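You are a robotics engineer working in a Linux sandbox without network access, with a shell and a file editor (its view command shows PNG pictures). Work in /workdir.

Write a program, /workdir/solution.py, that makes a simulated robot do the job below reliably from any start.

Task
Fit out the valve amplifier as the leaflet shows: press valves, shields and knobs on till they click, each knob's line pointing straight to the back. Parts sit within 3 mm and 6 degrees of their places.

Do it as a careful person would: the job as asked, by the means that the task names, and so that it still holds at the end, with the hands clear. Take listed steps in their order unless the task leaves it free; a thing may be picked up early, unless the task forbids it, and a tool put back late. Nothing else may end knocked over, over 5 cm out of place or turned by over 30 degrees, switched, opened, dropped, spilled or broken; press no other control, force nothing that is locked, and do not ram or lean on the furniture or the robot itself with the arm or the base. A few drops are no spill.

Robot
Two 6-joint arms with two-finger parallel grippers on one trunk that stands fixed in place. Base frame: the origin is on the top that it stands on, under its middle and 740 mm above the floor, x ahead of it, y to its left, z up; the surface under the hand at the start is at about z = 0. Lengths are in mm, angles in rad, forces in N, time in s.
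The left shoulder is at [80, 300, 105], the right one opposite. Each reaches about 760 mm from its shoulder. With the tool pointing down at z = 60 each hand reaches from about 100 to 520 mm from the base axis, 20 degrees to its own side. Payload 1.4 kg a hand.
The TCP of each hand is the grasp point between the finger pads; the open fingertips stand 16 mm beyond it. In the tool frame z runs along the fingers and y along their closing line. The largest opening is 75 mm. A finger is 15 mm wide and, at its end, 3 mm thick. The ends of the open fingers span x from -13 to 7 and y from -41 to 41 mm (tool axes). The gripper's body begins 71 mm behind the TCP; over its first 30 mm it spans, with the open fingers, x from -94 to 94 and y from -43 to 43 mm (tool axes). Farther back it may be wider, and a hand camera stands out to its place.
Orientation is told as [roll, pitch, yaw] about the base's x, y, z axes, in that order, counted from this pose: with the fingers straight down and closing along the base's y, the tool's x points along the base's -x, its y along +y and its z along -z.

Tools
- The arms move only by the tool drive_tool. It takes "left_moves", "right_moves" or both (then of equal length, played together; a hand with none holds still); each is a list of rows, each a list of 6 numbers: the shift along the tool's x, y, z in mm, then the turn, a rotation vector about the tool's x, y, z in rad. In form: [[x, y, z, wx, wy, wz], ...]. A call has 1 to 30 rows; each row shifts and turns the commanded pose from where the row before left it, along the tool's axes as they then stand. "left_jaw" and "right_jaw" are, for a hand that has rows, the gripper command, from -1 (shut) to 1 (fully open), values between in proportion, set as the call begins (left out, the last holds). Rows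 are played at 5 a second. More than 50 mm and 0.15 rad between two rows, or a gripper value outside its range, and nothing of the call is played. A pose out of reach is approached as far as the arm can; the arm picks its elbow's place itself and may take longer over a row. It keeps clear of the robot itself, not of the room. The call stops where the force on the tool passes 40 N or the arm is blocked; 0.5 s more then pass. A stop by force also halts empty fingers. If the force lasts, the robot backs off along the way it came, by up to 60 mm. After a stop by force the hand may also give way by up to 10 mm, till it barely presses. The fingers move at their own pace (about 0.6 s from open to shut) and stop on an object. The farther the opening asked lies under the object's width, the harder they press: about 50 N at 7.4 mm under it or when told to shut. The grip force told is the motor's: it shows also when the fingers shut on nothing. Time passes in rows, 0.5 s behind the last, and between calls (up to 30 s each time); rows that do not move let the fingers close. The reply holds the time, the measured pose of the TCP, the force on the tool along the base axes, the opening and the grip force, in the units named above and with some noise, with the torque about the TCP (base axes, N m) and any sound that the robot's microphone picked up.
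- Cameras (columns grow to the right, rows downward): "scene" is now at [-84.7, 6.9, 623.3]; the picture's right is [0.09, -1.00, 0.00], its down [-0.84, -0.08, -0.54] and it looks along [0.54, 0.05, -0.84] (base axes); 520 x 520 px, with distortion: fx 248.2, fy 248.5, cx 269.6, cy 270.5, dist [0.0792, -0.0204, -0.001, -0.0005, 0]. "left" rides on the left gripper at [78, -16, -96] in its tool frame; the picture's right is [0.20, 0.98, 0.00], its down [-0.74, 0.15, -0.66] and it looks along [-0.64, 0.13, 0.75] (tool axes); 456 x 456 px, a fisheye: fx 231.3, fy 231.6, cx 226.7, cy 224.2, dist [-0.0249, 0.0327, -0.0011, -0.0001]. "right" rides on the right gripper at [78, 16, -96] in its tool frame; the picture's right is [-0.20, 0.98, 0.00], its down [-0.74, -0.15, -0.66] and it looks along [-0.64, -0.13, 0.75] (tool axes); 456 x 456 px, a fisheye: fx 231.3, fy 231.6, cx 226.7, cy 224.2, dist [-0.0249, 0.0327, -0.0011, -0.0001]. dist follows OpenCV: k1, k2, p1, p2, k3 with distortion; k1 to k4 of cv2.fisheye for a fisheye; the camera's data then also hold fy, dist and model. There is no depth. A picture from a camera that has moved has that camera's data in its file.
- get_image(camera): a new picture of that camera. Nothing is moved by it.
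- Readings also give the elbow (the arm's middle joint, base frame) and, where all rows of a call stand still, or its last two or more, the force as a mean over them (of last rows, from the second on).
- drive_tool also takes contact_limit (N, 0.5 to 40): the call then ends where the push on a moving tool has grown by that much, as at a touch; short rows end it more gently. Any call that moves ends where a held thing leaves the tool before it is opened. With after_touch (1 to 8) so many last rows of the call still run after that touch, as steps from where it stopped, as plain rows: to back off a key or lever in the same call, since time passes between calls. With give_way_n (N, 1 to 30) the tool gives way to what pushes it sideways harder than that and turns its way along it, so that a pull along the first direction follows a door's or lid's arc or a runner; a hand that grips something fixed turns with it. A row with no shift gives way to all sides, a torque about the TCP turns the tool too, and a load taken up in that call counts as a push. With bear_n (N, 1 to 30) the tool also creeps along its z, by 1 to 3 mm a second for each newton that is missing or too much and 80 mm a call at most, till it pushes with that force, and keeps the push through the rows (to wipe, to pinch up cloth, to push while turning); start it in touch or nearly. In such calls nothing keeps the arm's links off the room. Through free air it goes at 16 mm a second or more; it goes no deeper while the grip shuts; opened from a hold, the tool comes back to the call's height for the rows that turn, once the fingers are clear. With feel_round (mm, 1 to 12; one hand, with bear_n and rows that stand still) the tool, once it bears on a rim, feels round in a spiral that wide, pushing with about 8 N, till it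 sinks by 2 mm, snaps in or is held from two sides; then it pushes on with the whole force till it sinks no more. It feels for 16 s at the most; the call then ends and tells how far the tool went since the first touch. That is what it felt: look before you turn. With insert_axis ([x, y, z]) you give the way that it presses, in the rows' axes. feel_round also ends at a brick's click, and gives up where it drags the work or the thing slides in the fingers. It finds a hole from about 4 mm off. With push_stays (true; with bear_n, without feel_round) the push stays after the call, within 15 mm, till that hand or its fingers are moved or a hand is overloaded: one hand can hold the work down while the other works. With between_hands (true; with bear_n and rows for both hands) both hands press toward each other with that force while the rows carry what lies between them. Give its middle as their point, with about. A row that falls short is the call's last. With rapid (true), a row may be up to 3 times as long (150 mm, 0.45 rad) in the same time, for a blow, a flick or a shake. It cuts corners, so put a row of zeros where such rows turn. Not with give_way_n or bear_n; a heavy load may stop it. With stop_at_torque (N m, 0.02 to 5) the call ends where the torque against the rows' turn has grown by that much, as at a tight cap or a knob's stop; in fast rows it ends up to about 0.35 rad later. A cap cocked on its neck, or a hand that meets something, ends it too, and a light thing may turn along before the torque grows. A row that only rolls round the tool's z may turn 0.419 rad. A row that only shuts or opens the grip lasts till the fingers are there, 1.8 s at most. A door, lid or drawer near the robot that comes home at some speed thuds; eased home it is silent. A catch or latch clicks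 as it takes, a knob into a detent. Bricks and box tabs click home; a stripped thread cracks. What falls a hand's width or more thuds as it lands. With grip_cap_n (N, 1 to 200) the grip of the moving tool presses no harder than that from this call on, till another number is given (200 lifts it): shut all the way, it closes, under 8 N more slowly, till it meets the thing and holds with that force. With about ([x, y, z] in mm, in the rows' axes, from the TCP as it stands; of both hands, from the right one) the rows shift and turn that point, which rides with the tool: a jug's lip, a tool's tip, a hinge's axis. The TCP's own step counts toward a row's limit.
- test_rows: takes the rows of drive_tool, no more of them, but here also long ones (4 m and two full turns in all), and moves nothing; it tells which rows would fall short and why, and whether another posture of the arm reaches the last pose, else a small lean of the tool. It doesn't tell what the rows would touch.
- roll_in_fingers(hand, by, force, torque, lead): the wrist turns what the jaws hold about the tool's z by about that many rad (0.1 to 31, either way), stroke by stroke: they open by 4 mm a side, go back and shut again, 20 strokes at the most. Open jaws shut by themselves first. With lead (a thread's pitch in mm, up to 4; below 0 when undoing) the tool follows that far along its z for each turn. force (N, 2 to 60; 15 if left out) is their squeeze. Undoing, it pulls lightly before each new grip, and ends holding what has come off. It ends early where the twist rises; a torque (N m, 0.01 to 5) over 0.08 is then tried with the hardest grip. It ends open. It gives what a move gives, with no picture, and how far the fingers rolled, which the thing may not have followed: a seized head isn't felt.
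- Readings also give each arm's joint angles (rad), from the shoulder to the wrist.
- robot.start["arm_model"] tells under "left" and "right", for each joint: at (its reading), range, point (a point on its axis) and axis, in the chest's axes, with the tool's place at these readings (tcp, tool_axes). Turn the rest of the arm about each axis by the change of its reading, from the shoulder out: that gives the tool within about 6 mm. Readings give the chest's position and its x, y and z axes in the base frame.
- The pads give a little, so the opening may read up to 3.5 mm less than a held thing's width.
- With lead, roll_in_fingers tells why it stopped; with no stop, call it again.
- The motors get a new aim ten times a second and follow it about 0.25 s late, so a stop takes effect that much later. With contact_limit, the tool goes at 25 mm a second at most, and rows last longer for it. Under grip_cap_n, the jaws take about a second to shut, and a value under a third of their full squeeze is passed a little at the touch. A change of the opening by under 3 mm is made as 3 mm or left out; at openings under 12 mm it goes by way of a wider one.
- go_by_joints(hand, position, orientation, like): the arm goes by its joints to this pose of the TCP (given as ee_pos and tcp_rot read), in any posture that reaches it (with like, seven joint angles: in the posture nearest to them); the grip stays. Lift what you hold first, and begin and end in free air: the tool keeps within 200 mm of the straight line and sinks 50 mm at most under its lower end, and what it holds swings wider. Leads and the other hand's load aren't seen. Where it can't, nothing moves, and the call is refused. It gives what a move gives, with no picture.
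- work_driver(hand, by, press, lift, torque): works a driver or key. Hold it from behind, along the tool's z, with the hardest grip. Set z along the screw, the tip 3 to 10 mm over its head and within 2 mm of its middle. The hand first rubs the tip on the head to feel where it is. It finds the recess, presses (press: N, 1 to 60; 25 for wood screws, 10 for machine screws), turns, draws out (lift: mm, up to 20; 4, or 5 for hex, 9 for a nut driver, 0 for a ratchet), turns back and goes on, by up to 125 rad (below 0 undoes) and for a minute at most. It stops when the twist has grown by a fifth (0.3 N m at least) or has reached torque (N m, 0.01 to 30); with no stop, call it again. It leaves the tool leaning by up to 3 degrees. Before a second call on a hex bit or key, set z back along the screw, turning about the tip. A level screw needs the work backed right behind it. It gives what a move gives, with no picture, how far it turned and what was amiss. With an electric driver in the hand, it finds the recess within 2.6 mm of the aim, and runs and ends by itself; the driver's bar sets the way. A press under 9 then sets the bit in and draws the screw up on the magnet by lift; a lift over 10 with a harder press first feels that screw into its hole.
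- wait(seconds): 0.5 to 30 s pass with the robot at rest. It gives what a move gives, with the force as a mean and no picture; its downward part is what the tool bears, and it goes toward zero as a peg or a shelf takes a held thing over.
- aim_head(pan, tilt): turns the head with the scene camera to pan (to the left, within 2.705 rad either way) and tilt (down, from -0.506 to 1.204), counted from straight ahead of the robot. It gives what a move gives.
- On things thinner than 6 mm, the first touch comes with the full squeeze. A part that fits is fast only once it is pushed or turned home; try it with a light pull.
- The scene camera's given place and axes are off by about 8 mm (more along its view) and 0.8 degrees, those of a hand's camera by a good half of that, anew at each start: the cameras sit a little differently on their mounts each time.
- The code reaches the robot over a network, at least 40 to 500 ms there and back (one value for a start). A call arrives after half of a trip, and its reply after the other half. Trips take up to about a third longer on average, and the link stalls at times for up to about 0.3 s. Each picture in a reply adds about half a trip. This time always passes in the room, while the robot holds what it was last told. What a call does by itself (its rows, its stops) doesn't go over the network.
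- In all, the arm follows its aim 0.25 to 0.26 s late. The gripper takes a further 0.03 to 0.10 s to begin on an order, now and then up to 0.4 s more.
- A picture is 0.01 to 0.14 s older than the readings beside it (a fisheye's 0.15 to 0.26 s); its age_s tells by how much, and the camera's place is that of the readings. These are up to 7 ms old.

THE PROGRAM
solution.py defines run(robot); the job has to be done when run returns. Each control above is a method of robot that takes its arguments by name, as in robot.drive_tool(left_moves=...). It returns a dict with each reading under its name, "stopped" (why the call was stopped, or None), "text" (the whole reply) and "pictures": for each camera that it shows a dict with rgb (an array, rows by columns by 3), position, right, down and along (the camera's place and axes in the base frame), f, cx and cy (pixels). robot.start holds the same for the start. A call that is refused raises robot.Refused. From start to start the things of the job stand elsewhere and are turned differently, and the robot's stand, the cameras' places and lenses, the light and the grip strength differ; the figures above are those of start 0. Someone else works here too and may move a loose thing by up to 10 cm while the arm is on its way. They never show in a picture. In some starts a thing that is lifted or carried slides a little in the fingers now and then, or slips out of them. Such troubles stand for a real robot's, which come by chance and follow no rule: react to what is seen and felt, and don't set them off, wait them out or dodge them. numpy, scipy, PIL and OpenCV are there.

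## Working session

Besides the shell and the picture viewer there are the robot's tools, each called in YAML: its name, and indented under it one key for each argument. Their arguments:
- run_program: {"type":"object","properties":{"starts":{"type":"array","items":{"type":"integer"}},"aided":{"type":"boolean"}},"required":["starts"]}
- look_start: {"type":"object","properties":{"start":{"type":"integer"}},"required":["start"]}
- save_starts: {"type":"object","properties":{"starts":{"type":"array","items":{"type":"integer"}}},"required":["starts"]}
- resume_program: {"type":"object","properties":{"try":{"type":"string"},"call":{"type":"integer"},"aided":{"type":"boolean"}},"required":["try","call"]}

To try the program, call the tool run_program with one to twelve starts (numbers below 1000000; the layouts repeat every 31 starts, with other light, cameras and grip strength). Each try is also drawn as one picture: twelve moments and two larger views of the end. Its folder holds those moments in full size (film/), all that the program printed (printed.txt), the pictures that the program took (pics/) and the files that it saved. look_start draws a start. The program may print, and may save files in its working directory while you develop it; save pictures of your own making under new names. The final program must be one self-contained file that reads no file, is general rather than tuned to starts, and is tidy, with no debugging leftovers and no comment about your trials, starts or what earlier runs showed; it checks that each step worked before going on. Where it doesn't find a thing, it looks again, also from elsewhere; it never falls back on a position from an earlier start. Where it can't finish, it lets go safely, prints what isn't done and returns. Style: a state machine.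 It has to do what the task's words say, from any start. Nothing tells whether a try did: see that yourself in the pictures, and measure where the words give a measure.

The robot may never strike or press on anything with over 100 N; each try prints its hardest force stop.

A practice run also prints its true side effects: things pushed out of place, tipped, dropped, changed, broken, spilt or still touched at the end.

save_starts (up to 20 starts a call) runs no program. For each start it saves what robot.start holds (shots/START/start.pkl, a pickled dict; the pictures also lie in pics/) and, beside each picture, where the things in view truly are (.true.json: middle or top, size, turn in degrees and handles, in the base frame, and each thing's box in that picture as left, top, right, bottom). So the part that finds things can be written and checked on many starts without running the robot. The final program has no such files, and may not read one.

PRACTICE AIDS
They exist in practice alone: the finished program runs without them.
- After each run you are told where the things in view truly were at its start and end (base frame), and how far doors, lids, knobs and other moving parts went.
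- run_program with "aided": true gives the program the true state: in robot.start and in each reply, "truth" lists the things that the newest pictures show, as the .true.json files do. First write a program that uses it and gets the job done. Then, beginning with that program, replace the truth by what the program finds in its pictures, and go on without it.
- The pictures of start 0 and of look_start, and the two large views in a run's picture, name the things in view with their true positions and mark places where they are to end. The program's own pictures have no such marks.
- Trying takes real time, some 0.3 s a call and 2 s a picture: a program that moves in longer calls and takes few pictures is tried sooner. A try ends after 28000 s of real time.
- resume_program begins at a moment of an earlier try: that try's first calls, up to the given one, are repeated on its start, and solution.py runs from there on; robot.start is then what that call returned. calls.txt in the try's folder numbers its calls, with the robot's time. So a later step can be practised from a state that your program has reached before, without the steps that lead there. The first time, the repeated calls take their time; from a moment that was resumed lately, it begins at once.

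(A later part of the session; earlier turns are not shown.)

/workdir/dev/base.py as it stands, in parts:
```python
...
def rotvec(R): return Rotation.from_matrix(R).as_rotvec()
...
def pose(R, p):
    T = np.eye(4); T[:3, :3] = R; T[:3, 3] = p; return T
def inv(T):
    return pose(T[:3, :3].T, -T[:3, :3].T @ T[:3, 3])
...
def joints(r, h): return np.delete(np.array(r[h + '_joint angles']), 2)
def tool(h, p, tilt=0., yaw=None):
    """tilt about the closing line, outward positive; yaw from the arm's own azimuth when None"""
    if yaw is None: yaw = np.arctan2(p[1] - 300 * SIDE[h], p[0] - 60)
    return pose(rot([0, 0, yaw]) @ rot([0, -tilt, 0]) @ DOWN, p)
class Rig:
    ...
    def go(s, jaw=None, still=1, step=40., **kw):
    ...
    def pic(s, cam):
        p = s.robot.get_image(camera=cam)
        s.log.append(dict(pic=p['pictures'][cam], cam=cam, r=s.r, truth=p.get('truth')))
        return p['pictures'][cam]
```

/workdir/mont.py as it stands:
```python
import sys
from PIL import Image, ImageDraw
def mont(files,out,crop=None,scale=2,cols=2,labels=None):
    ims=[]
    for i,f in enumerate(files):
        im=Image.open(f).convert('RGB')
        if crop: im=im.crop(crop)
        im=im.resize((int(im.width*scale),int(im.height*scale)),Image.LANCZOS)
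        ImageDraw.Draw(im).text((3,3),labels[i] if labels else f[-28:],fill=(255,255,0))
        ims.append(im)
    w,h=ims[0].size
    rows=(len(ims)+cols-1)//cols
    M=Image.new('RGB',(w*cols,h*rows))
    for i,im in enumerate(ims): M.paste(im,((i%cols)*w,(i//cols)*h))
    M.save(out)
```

```bash
cd /workdir; python3 -c "
from mont import *
import glob
f=sorted(glob.glob('runs/005_start0/pics/*.png'))[3:]
print([x[-13:] for x in f])
mont(f[:12],'/tmp/a.png',crop=(0,0,456,330),scale=1.3,cols=3)
"
```

```text
['/002_left.png', '/004_left.png', '/007_left.png', '/009_left.png', '/011_left.png', '/014_left.png', '/016_left.png', '/019_left.png', '/021_left.png', '/023_left.png', '/026_left.png', '/028_left.png', '/031_left.png', '/033_left.png', '/035_left.png', '/038_left.png', '/040_left.png', '/042_left.png', '045_right.png', '047_right.png', '050_right.png', '052_right.png', '054_right.png', '057_right.png', '059_right.png', '061_right.png', '063_right.png', '066_right.png', '/068_left.png', '069_right.png', '070_scene.png', '/072_left.png', '073_right.png', '074_scene.png', '/076_left.png', '077_right.png', '/079_left.png', '080_right.png', '/083_left.png', '084_right.png', '/086_left.png', '087_right.png']
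```

View /tmp/a.png

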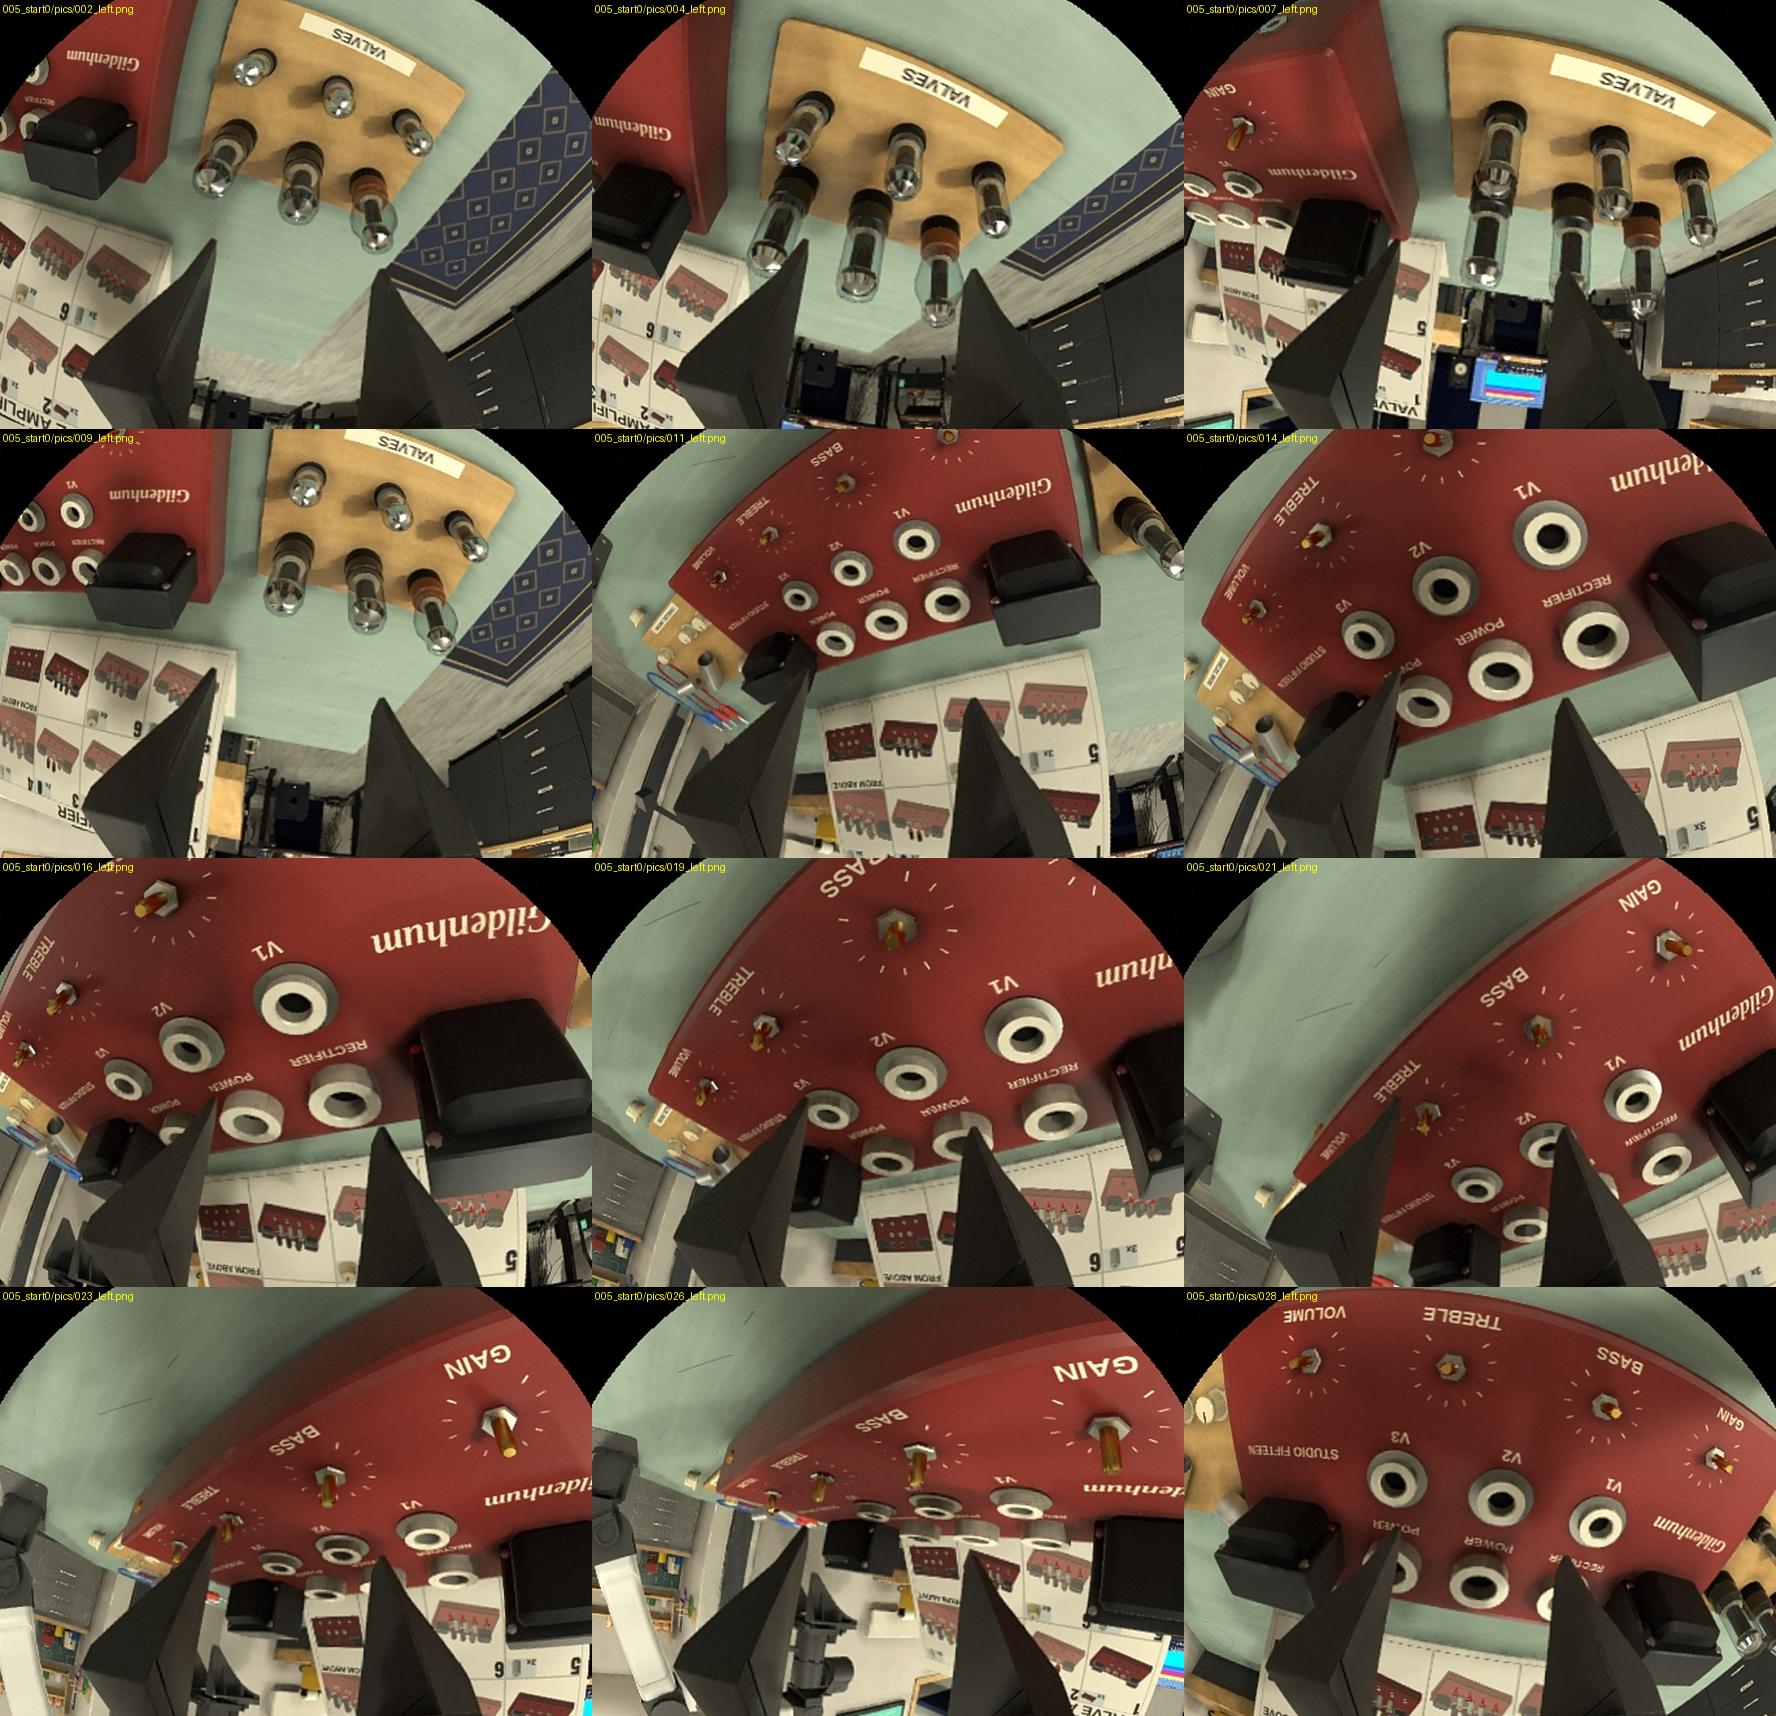

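```bash
cd /workdir; python3 -c "
from mont import *
import glob
from PIL import Image
f=sorted(glob.glob('runs/005_start0/pics/*.png'))[3:]
mont([f[i] for i in [19,20,21,28,29,32]],'/tmp/a.png',crop=(0,0,456,400),scale=1.3,cols=3)
im=Image.open(f[14]).rotate(180); im2=Image.open(f[15]).rotate(180)
M=Image.new('RGB',(1600,900)); M.paste(im.crop((30,60,430,456)).resize((800,800),Image.LANCZOS),(0,0)); M.paste(im2.crop((30,60,430,456)).resize((800,800),Image.LANCZOS),(800,0)); M.crop((0,0,1600,800)).save('/tmp/b.png')
"
```

```text
(no output)
```

View /tmp/a.png

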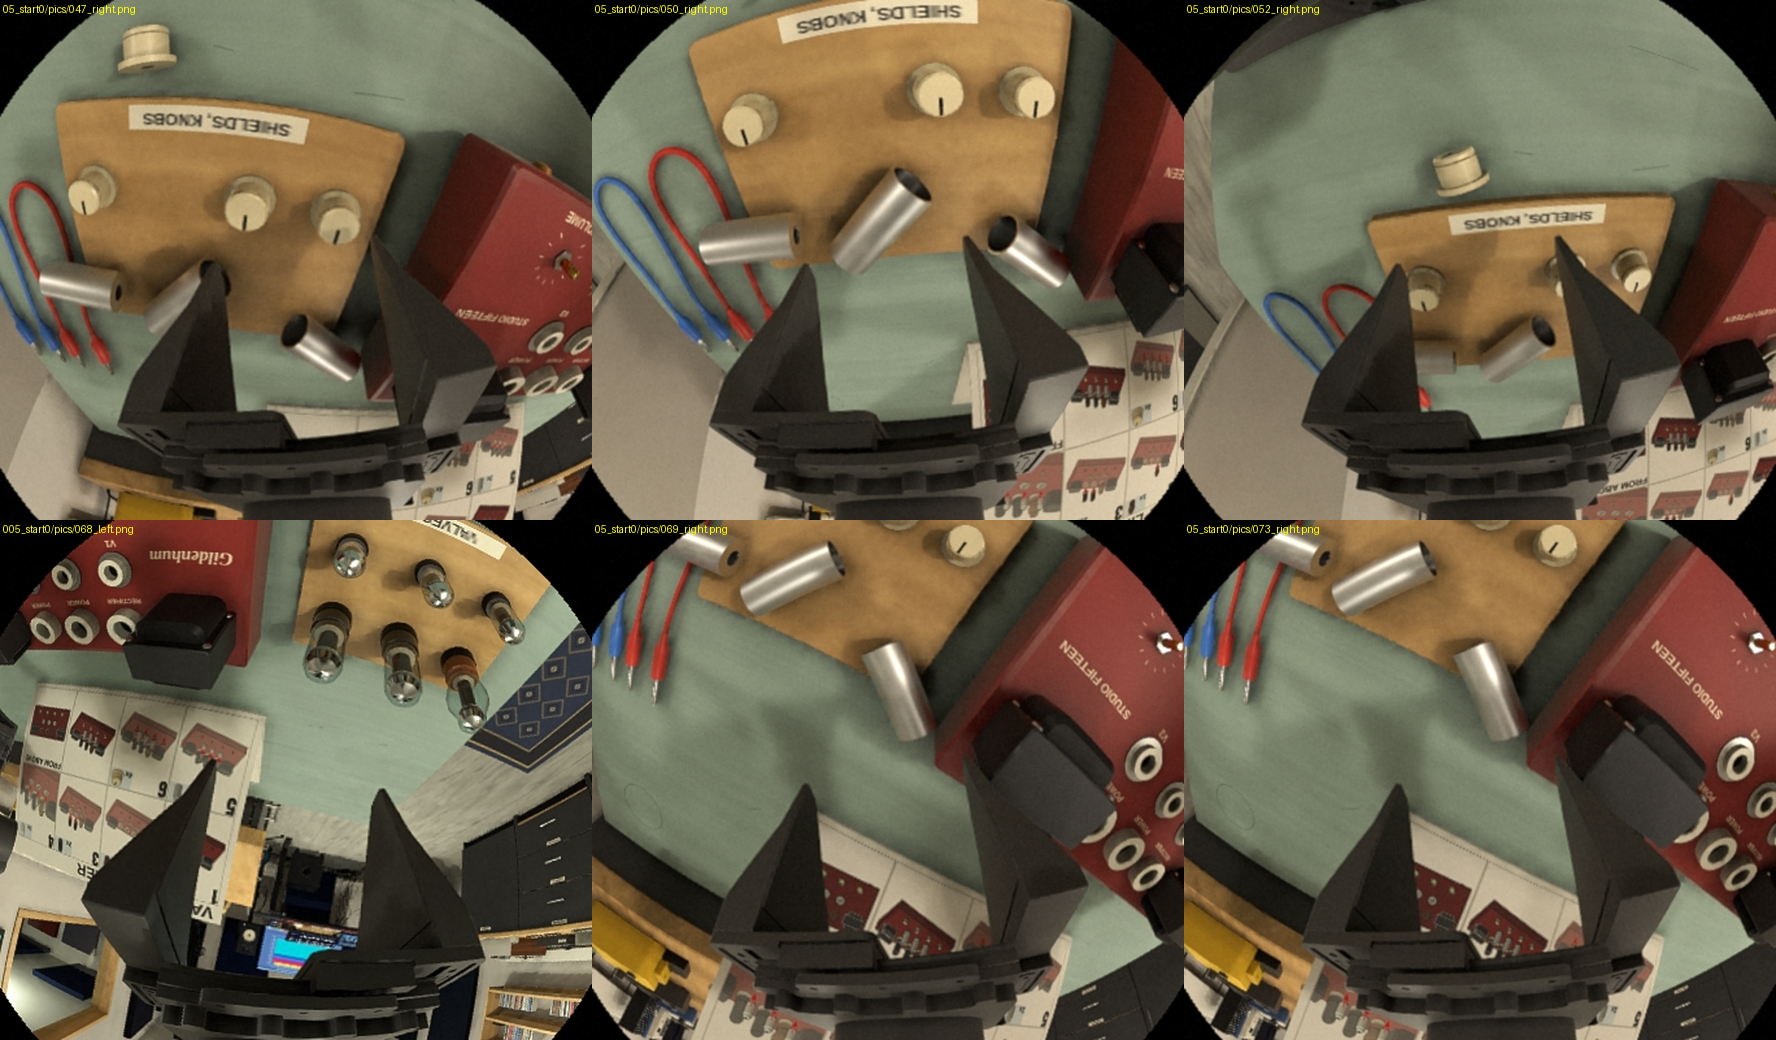

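View /tmp/b.png

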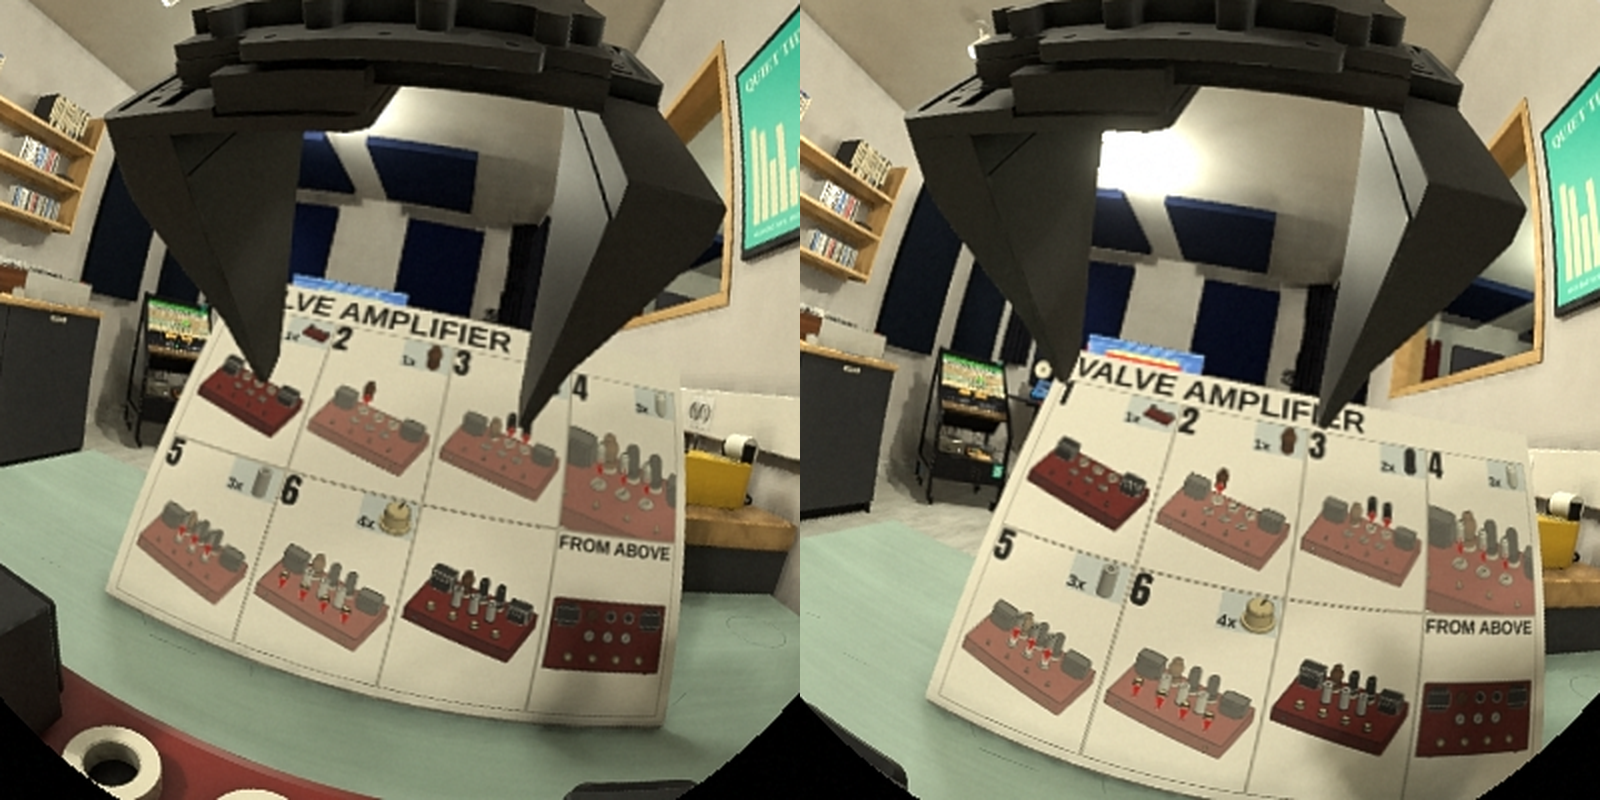

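```bash
cd /workdir; cat > /tmp/l.py <<'E'
import pickle,sys
sys.path.insert(0,'dev')
from base import *
np.set_printoptions(precision=3,suppress=True,linewidth=200)
log=pickle.load(open('runs/005_start0/log.pkl','rb'))
prev=None
for e in log:
    if 'moved' in e:
        r=e['r']
        for h in e['moved']:
            q=joints(r,h)
            dq=(e['q'][h]-prev[h]) if prev else 0*q
            print(r['time_s'],h,r[h+'_ee_pos'],'err',((q-e['q'][h])*1000).round().astype(int),'mv',np.sign(dq.round(3)).astype(int),r[h+'_ft_force'],r[h+'_width'],(r['stopped'] or '')[:30])
        prev=e['q']
E
python3 /tmp/l.py
```

```text
2.0 left [303.7, 342.8, 173.2] err [  7   5 -18   0  -4  10] mv [0 0 0 0 0 0] [3.2, 0.0, 2.6] 75.1 
4.1 left [259.8, 344.0, 112.9] err [  6  10 -18  21   5   9] mv [-1 -1  1 -1  0  0] [2.8, -0.5, 2.7] 75.1 
5.8 left [259.8, 287.2, 100.2] err [-28  26 -41  49 -11  -9] mv [ 1 -1  1 -1  0  0] [1.7, 1.3, 2.8] 75.1 
8.0 left [302.5, 303.8, 186.0] err [-19  19   1  -4  -7  -2] mv [-1  1 -1  1  0  0] [-2.8, -1.1, -4.6] 75.1 
10.8 left [300.1, 108.1, 188.4] err [-32  10  -9  31 -25 -16] mv [ 1  1 -1 -1  0  0] [-4.3, 2.5, -3.9] 75.1 
12.9 left [330.2, 62.5, 108.9] err [-33  -5  13  20 -18 -10] mv [ 1  1 -1 -1  0  0] [-3.9, 3.9, -2.6] 75.1 
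14.9 left [332.8, 101.8, 89.0] err [-18  30 -35  34 -19  -5] mv [-1 -1  1 -1  0  0] [2.6, -2.0, 2.0] 75.1 
16.9 left [293.5, 54.7, 88.9] err [-26   4 -21  27 -19  -7] mv [ 1  1  1 -1  0  0] [0.1, -0.1, 2.4] 75.1 
19.0 left [246.9, 57.0, 92.5] err [-36   0 -10  16 -11 -17] mv [ 1  1 -1  1  0  0] [-3.4, 5.9, -1.9] 75.1 
21.4 left [243.3, 81.1, 87.6] err [-25  26 -37  37 -28 -12] mv [-1 -1  1 -1  0  0] [1.7, -3.8, 2.4] 75.1 
23.6 left [244.4, 82.8, 93.1] err [-33  24 -41  43 -28  -3] mv [ 0 -1  1 -1  0  0] [2.6, -0.9, 2.1] 75.1 
27.0 left [304.5, 57.6, 101.9] err [-22   1 -11  16   3 -22] mv [-1  1 -1  1  0  1] [-5.5, 3.9, -2.8] 75.1 
29.1 left [335.5, 56.5, 97.0] err [-35  35 -38  39 -25 -15] mv [ 1 -1  1 -1  1  1] [3.8, -3.6, 2.1] 75.1 
31.1 left [386.2, 58.4, 139.0] err [-27   1   1   0   1   3] mv [-1  1 -1  1 -1 -1] [-5.4, 4.1, -2.7] 75.1 
33.5 left [386.4, 54.4, 215.0] err [-32  32 -39  39 -33   9] mv [ 1 -1  1 -1  1 -1] [2.1, -3.2, 3.2] 75.1 
35.4 left [407.0, 106.2, 236.0] err [-27  31 -32  30  -7   9] mv [-1 -1  1 -1 -1 -1] [1.5, -2.6, 2.7] 75.1 
38.2 left [308.4, 201.1, 200.5] err [-13  37 -34   6   9  12] mv [-1 -1  1  1 -1 -1] [2.5, -2.1, 1.8] 75.1 
40.4 left [308.2, 304.2, 204.8] err [ -7  37 -47  12  17  14] mv [-1 -1  1  1  0  0] [2.8, -1.0, 2.5] 75.1 
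42.5 right [301.7, -245.8, 148.1] err [-12   7   1  -6 -12  -3] mv [ 1 -1  1 -1  1 -1] [4.3, 0.7, 1.4] 75.1 
44.7 right [269.7, -198.8, 54.5] err [ -1  15 -11  11 -12  -9] mv [ 1 -1  1 -1  0  0] [4.7, 0.4, 1.6] 75.1 
46.9 right [322.5, -255.8, 70.6] err [  4 -16  17  12  -7   0] mv [-1  1 -1 -1  0  0] [-5.0, 0.5, -1.8] 75.1 
48.6 right [214.4, -276.0, 57.3] err [  5  34 -58   3  -7   0] mv [-1 -1  1  1  0  0] [2.3, 1.7, 1.7] 75.1 
49.8 right [213.4, -276.1, 57.6] err [   5  630 -333  182   -7    2] mv [ 0 -1  1 -1  0  0] [3.8, 1.0, 1.6] 75.1 
51.9 right [333.7, -248.4, 112.6] err [ -43  505 -276  201  -16  -21] mv [ 1  1 -1  1  0  0] [-6.3, -1.1, -2.1] 75.1 
54.6 right [383.4, -142.9, 111.1] err [0 0 0 0 0 0] mv [ 1  1 -1  1  1 -1] [5.5, 2.7, 3.6] 74.8 stopped in row 9 (right hand):
55.8 right [382.6, -145.7, 108.8] err [-464   73 -138  393  101 -264] mv [ 1 -1  1 -1 -1  1] [7.0, 2.7, 4.7] 74.8 
56.9 right [382.6, -145.7, 108.8] err [-505  448 -665  645  101 -264] mv [ 1 -1  1 -1  0  0] [7.8, 3.4, 3.9] 74.8 
58.1 right [382.5, -145.7, 108.7] err [-371  293 -145  280  101 -264] mv [-1  1 -1  1  0  0] [6.0, 2.3, 4.7] 74.8 
59.3 left [309.1, 287.2, 199.9] err [-105 -238  105  -74  924 -165] mv [ 1  1 -1  1 -1  1] [-3.2, 1.2, -3.2] 75.1 
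59.3 right [382.5, -145.7, 108.7] err [-281 1011 -837  954   99 -264] mv [-1 -1  1 -1  0  0] [7.0, 2.0, 4.4] 74.8 
63.8 left [329.9, 234.0, 153.6] err [-206 -209  428  -58  391 -791] mv [ 1 -1  1 -1  1 -1] [2.6, -1.4, 1.9] 75.1 
63.8 right [382.5, -145.7, 108.6] err [ -261  1182 -1085  1230    99  -264] mv [-1 -1  1 -1  0  0] [6.8, 2.7, 3.8] 74.8 
66.6 left [329.7, 234.2, 153.2] err [-204 -211  434  -61  392 -796] mv [0 0 0 0 0 0] [1.5, -0.2, 3.6] 56.1 
66.6 right [379.4, -143.5, 106.9] err [ -261  1182 -1078  1230    78  -260] mv [0 0 0 0 0 0] [3.0, 3.4, 2.7] 55.8 
69.0 left [329.5, 234.5, 153.3] err [-202 -211  434  -61  399 -796] mv [0 0 0 0 0 0] [1.1, -0.8, 1.7] 38.1 
69.0 right [379.3, -143.6, 106.8] err [ -261  1182 -1078  1230    78  -260] mv [0 0 0 0 0 0] [4.0, 1.0, 1.4] 37.7 
71.5 left [329.6, 234.7, 153.0] err [-202 -211  434  -61  399 -796] mv [0 0 0 0 0 0] [0.3, -0.7, 1.9] 19.0 
71.5 right [379.1, -143.6, 106.7] err [ -260  1182 -1076  1230    78  -260] mv [0 0 0 0 0 0] [2.6, 1.7, 2.0] 18.7 
74.0 left [329.6, 234.8, 152.8] err [-202 -211  434  -61  399 -796] mv [0 0 0 0 0 0] [-0.7, -0.7, 1.6] 0.0 
74.0 right [378.9, -143.6, 106.6] err [ -260  1182 -1076  1230    78  -260] mv [0 0 0 0 0 0] [3.7, 0.7, 1.1] 0.0 
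```

```bash
cd /workdir; cat > /tmp/l.py <<'E'
import pickle,sys
log=pickle.load(open('runs/005_start0/log.pkl','rb'))
std=set(log[0]['r'].keys())
for e in log:
    if 'moved' in e:
        r=e['r']
        x=[l for l in r['text'].split('\n') if l.split(':')[0] not in std and 'mean force' not in l and 'joints allow' not in l]
        if x: print(r['time_s'],x,[k for k in r if k not in std])
print(log[0]['r']['text'][:200])
E
python3 /tmp/l.py
```

```text
5.8 ["left hand out of reach, approached as far as the arm can: row 4 (row 4: the arm would meet the robot's body; short by 4.0 mm and 0.035 rad)"] ['left hand out of reach, approached as far as the arm can']
48.6 ["right hand out of reach, approached as far as the arm can: row 4 (row 4: the arm would meet the robot's body; short by 12.0 mm and 0.017 rad)"] ['right hand out of reach, approached as far as the arm can', "right joints allow a turn about the tool's z of"]
49.8 ["right hand out of reach, approached as far as the arm can: row 1 (row 1: the arm would meet the robot's body; short by 1.0 mm and 0.122 rad)"] ['right hand out of reach, approached as far as the arm can', "right joints allow a turn about the tool's z of"]
51.9 ['right hand out of reach, approached as far as the arm can: row 5 (row 5: joint 4 at its end (1 is at the shoulder); short by 20.0 mm and 0.052 rad)'] ['right hand out of reach, approached as far as the arm can', "right joints allow a turn about the tool's z of"]
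54.6 ['stops so far: 1, the hardest at 40 N', 'stopped in row 9 (right hand): the force on the tool passed its limit at 40 N (the readings are from after the stop); the commanded pose is now the measured one'] ["right joints allow a turn about the tool's z of", 'stops so far', 'stopped in row 9 (right hand)']
55.8 ['right hand out of reach, approached as far as the arm can: row 1 (row 1: joint 4 at its end (1 is at the shoulder); short by 35.0 mm and 0.07 rad)', 'stops so far: 1, the hardest at 40 N'] ['right hand out of reach, approached as far as the arm can', "right joints allow a turn about the tool's z of", 'stops so far']
56.9 ['right hand out of reach, approached as far as the arm can: row 1 (row 1: joint 4 at its end (1 is at the shoulder); short by 33.0 mm and 0.052 rad)', 'stops so far: 1, the hardest at 40 N'] ['right hand out of reach, approached as far as the arm can', "right joints allow a turn about the tool's z of", 'stops so far']
58.1 ['right hand out of reach, approached as far as the arm can: row 1 (row 1: joint 4 at its end (1 is at the shoulder); short by 37.0 mm and 0.052 rad)', 'stops so far: 1, the hardest at 40 N'] ['right hand out of reach, approached as far as the arm can', "right joints allow a turn about the tool's z of", 'stops so far']
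59.3 ['right hand out of reach, approached as far as the arm can: row 1 (row 1: joint 4 at its end (1 is at the shoulder); short by 12.0 mm and 0.087 rad)', 'stops so far: 1, the hardest at 40 N'] ['right hand out of reach, approached as far as the arm can', "right joints allow a turn about the tool's z of", 'stops so far']
63.8 ['stops so far: 1, the hardest at 40 N'] ["right joints allow a turn about the tool's z of", 'stops so far']
66.6 ['stops so far: 1, the hardest at 40 N'] ["right joints allow a turn about the tool's z of", 'stops so far']
69.0 ['stops so far: 1, the hardest at 40 N'] ["right joints allow a turn about the tool's z of", 'stops so far']
71.5 ['stops so far: 1, the hardest at 40 N'] ["right joints allow a turn about the tool's z of", 'stops so far']
74.0 ['stops so far: 1, the hardest at 40 N'] ["right joints allow a turn about the tool's z of", 'stops so far']
time_s: 2.0
left_ee_pos: [303.7, 342.8, 173.2]
left_tcp_rot: [-0.005, -0.112, 0.189]
left_ft_force: [3.2, 0.0, 2.6]
left_mean force: [3.28, 0.17, 2.3]
left_torque: [-0.02, -0.02, 0.03]
left_width: 75.
```

```bash
cd /workdir; cat >> dev/base.py <<'E'

def cam_pose(p):
    R = np.array([p['right'], p['down'], p['along']], float).T
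    u, _, vt = np.linalg.svd(R)
    return pose(u @ vt, p['position'])
def project(p, T, X):
    """pixels of base-frame points X for a camera with the lens of p at pose T"""
    c = (np.asarray(X, float) - T[:3, 3]) @ T[:3, :3]
    k = p['dist']
    if p['model'] == 'fisheye':
        r = np.hypot(c[..., 0], c[..., 1]) + 1e-9
        t = np.arctan2(r, c[..., 2]); t2 = t * t
        s = t * (1 + t2 * (k[0] + t2 * (k[1] + t2 * (k[2] + t2 * k[3])))) / r
        x, y = c[..., 0] * s, c[..., 1] * s
    else:
        z = np.maximum(c[..., 2], 1e-3); a, b = c[..., 0] / z, c[..., 1] / z
        r2 = np.minimum(a * a + b * b, 3.0); s = 1 + r2 * (k[0] + r2 * (k[1] + r2 * k[4]))
        x = a * s + 2 * k[2] * a * b + k[3] * (r2 + 2 * a * a); y = b * s + k[2] * (r2 + 2 * b * b) + 2 * k[3] * a * b
    return np.stack([p['f'] * x + p['cx'], p['fy'] * y + p['cy']], -1)
def rays(p, T, uv):
    uv = np.asarray(uv, float); sh = uv.shape[:-1]
    K = np.array([[p['f'], 0, p['cx']], [0, p['fy'], p['cy']], [0, 0, 1.]])
    if p['model'] == 'fisheye':
        x = (uv[..., 0] - p['cx']) / p['f']; y = (uv[..., 1] - p['cy']) / p['fy']
        rd = np.hypot(x, y) + 1e-9; t = rd.copy(); k = p['dist']
        for _ in range(6):
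            t2 = t * t; t = rd / (1 + t2 * (k[0] + t2 * (k[1] + t2 * (k[2] + t2 * k[3]))))
        d = np.stack([x / rd * np.sin(t), y / rd * np.sin(t), np.cos(t)], -1)
    else:
        a = cv2.undistortPoints(uv.reshape(-1, 1, 2), K, np.asarray(p['dist'], float)).reshape(*sh, 2)
        d = np.concatenate([a, np.ones((*sh, 1))], -1); d /= np.linalg.norm(d, axis=-1, keepdims=True)
    return d @ T[:3, :3].T
def on_plane(p, T, uv, z):
    d = rays(p, T, uv); return T[:3, 3] + d * ((z - T[2, 3]) / d[..., 2:3])
def sample(img, uv, inter=cv2.INTER_LINEAR):
    uv = np.asarray(uv, np.float32)
    if uv.ndim == 2: return sample(img, uv[None], inter)[0]
    return cv2.remap(img, uv[..., 0], uv[..., 1], inter)
E
cat > /tmp/l.py <<'E'
import pickle,sys
sys.path.insert(0,'dev')
from base import *
from PIL import Image
log=pickle.load(open('runs/005_start0/log.pkl','rb'))
P=[e['pic'] for e in log if 'pic' in e]
out=[]
for i in (4,5,11,12):
    p=P[i];T=cam_pose(p)
    gx,gy=np.meshgrid(np.arange(400,170,-.5),np.arange(240,-140,-.5),indexing='ij')
    X=np.stack([gx,gy,0*gx+50],-1)
    out.append(sample(p['rgb'],project(p,T,X)))
Image.fromarray(np.vstack([np.hstack(out[:2]),np.hstack(out[2:])])).save('/tmp/a.png')
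E
python3 /tmp/l.py
```

```text
(no output)
```

View /tmp/a.png

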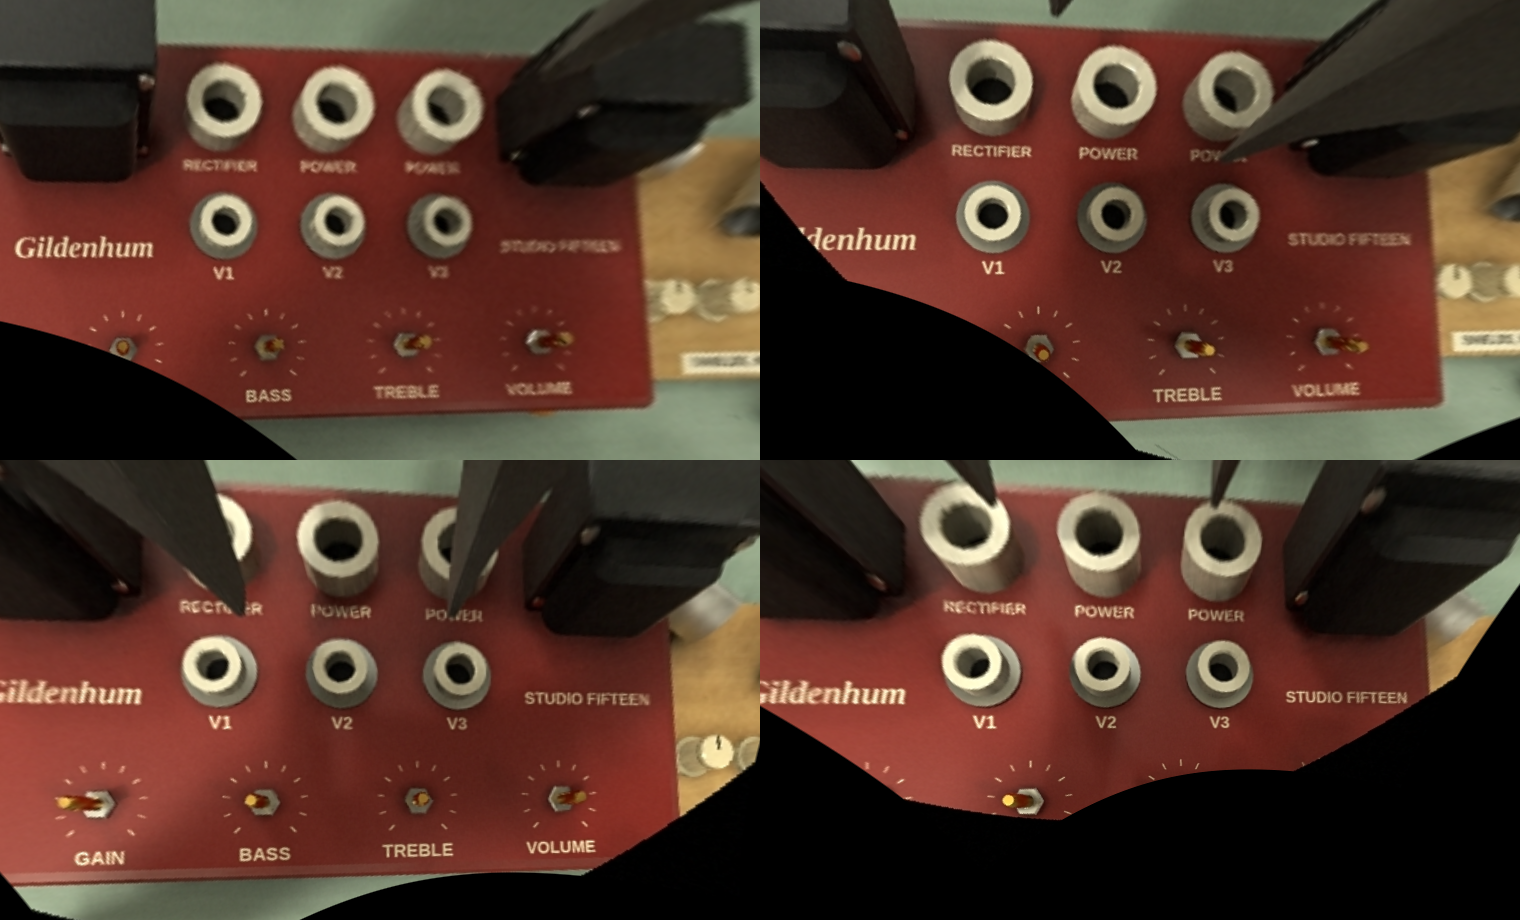

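```bash
cd /workdir; cat dev/base.py > solution.py; cat >> solution.py <<'E'

def run(robot):
    g = Rig(robot)
    def chk(r):
        if r is None: return
        x=[l for l in r['text'].split('\n') if 'reach' in l or 'stop' in l]
        if x: print(x)
    chk(g.go(left=tool('left', [350, 300, 200], .4), right=tool('right', [350, -300, 200], .4)))
    def test(h, Ts):
        Ts=[g.cmd[h]]+Ts
        rows=[[float(x) for x in (*D[:3, 3], *rotvec(D[:3, :3]))] for D in [inv(a) @ b for a, b in zip(Ts, Ts[1:])]]
        t0=time.time(); r=robot.test_rows(**{h+'_moves':rows}); print(round(time.time()-t0,2), r['text'])
    for yaw in (0, 1.0, 1.57, 1.95):
        print('yaw',yaw)
        test('left',[tool('left',[x,300,12],0,yaw) for x in range(300,100,-10)])
    test('left',[tool('left',[131,302,12],0,1.9)])
    test('left',[tool('left',[131,302,12],0,-1.9)])
    test('left',[tool('left',[131,302,12],-0.5,0)])
    test('right',[tool('right',[131,302,12],0.8)])
    test('right',[tool('right',[140,250,12],0.8)])
    # right looks at left
    chk(g.go(right=tool('right', [300, -120, 230], .75, 1.4), still=3))
    for yaw in (0, -0.8, -1.6, -2.3, 0.8):
        T=tool('left', [300, 60, 150], 0, yaw)
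        chk(g.go(left=T, still=3))
        g.pic('right'); g.pic('scene')
    chk(g.go(left=tool('left', [330, 60, 200], 1.2, -1.3), still=3))
    g.pic('right'); g.pic('scene'); g.pic('left')
    for j in (0.3, -0.25, -0.45, -1):
        g.go(left=g.cmd['left'], right=g.cmd['right'], jaw=j, still=4)
        for c in ('left', 'right'): g.pic(c)
    pickle.dump(g.log, open('log.pkl', 'wb'))
E

```

```text
(no output)
```

run_program:
  starts: [13]

```text
start 13: the program ran to its end; ended at 42 s after 41 calls; force stops 0; side effects: none; picture: runs/006_start13/film.png
truly, at the start (base frame, mm): small preamp valve middle [251.0, 338.0, 39.0], turned -88.0 degrees; small preamp valve middle [253.0, 276.0, 39.0], turned -88.0 degrees; valve shield middle [327.0, -183.0, 40.0], turned -90.0 degrees; valve shield middle [327.0, -245.0, 40.0], turned -90.0 degrees; valve shield middle [327.0, -307.0, 40.0], turned -90.0 degrees; power valve middle [321.0, 340.0, 53.0], turned -88.0 degrees; power valve middle [323.0, 278.0, 53.0], turned -88.0 degrees; rectifier valve middle [319.0, 402.0, 55.0], turned -88.0 degrees; control knob middle [269.0, -192.0, 18.0], turned 75.0 degrees; control knob middle [173.0, -266.0, 9.0], turned -42.0 degrees; control knob middle [255.0, -268.0, 18.0], turned -90.0 degrees; control knob middle [255.0, -314.0, 18.0], turned -90.0 degrees; red patch plug middle [444.0, -365.0, 7.0], turned -90.0 degrees; red patch plug middle [444.0, -405.0, 7.0], turned -90.0 degrees; red patch lead middle [329.0, -385.0, 3.0]; valve board middle [279.0, 339.0, 11.0], turned -88.0 degrees
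truly, at the end (base frame, mm): small preamp valve middle [139.0, 398.0, 10.0], turned -13.0 degrees; small preamp valve middle [251.0, 338.0, 39.0], turned -88.0 degrees; small preamp valve middle [253.0, 276.0, 39.0], turned -88.0 degrees; valve shield middle [327.0, -183.0, 40.0], turned -90.0 degrees; valve shield middle [327.0, -245.0, 40.0], turned -90.0 degrees; valve shield middle [327.0, -307.0, 40.0], turned -90.0 degrees; power valve middle [321.0, 340.0, 53.0], turned -88.0 degrees; power valve middle [323.0, 278.0, 53.0], turned -88.0 degrees; rectifier valve middle [319.0, 402.0, 55.0], turned -88.0 degrees; control knob middle [269.0, -192.0, 18.0], turned 75.0 degrees; control knob middle [173.0, -266.0, 9.0], turned -42.0 degrees; control knob middle [255.0, -268.0, 18.0], turned -90.0 degrees; control knob middle [255.0, -314.0, 18.0], turned -90.0 degrees; valve amplifier chassis middle [285.0, 50.0, 56.0], turned -90.0 degrees; knob board middle [285.0, -245.0, 5.0], turned -90.0 degrees; amplifier leaflet middle [595.0, 50.0, 133.0], turned -90.0 degrees
yaw 0
0.12 left hand would fall short: row 9, 10, 11, 12, 13, 14, 15, 16, 17, 18, 19, 20 (row 9: the arm would meet the robot's body; short by 6.0 mm and 0.0 rad; no clear posture reaches the last pose from here)
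yaw 1.0
0.11 left hand would fall short: row 14, 15, 16, 17, 18, 19, 20 (row 14: the arm would meet the robot's body; short by 4.0 mm and 0.0 rad; no clear posture reaches the last pose from here)
yaw 1.57
0.12 left hand would fall short: row 13, 14, 15, 16, 17, 18, 19, 20 (row 13: the arm would meet the robot's body; short by 8.0 mm and 0.0 rad; no clear posture reaches the last pose from here)
yaw 1.95
0.13 left hand would fall short: row 12, 13, 14, 15, 16, 17, 18, 19, 20 (row 12: the arm would meet the robot's body; short by 9.0 mm and 0.0 rad; no clear posture reaches the last pose from here)
0.11 left hand would fall short: row 1 (row 1: the arm would meet the robot's body; short by 85.0 mm and 0.559 rad; no clear posture reaches the last pose from here)
0.1 left hand would fall short: row 1 (row 1: the arm would meet the robot's body; short by 84.0 mm and 0.559 rad; no clear posture reaches the last pose from here)
0.09 left hand would fall short: row 1 (row 1: the arm would meet the robot's body; short by 57.0 mm and 0.192 rad; no clear posture reaches the last pose from here; it does with the tool turned by [-0.332, 0.367, 0.175] rad about the base axes)
0.11 right hand would fall short: row 1 (row 1: the arm would meet the robot's body; short by 90.0 mm and 0.192 rad; no clear posture reaches the last pose from here)
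0.1 right hand would fall short: row 1 (row 1: the arm would meet the robot's body; short by 45.0 mm and 0.105 rad; no clear posture reaches the last pose from here)
UNREACHABLE left [300.  60. 150.] [ 0.79  0.45  1.17  1.52  1.57 -0.01]
```

```bash
cd /workdir; python3 -c "
from mont import *
import glob
from PIL import Image
f=sorted(glob.glob('runs/006_start13/pics/*.png'))[3:]
print([x[-13:] for x in f])
r=[x for x in f if 'right' in x]
mont(r[1:6]+[r[-1]],'/tmp/a.png',scale=1.3,cols=3)
r=[x for x in f if 'scene' in x]
mont(r[1:],'/tmp/b.png',crop=(150,60,420,300),scale=2.2,cols=3)
"
```

```text
['014_right.png', '015_scene.png', '016_right.png', '017_scene.png', '019_right.png', '020_scene.png', '022_right.png', '023_scene.png', '026_right.png', '027_scene.png', '030_right.png', '031_scene.png', '/032_left.png', '/034_left.png', '035_right.png', '/037_left.png', '039_right.png', '/041_left.png', '042_right.png', '/044_left.png', '046_right.png']
```

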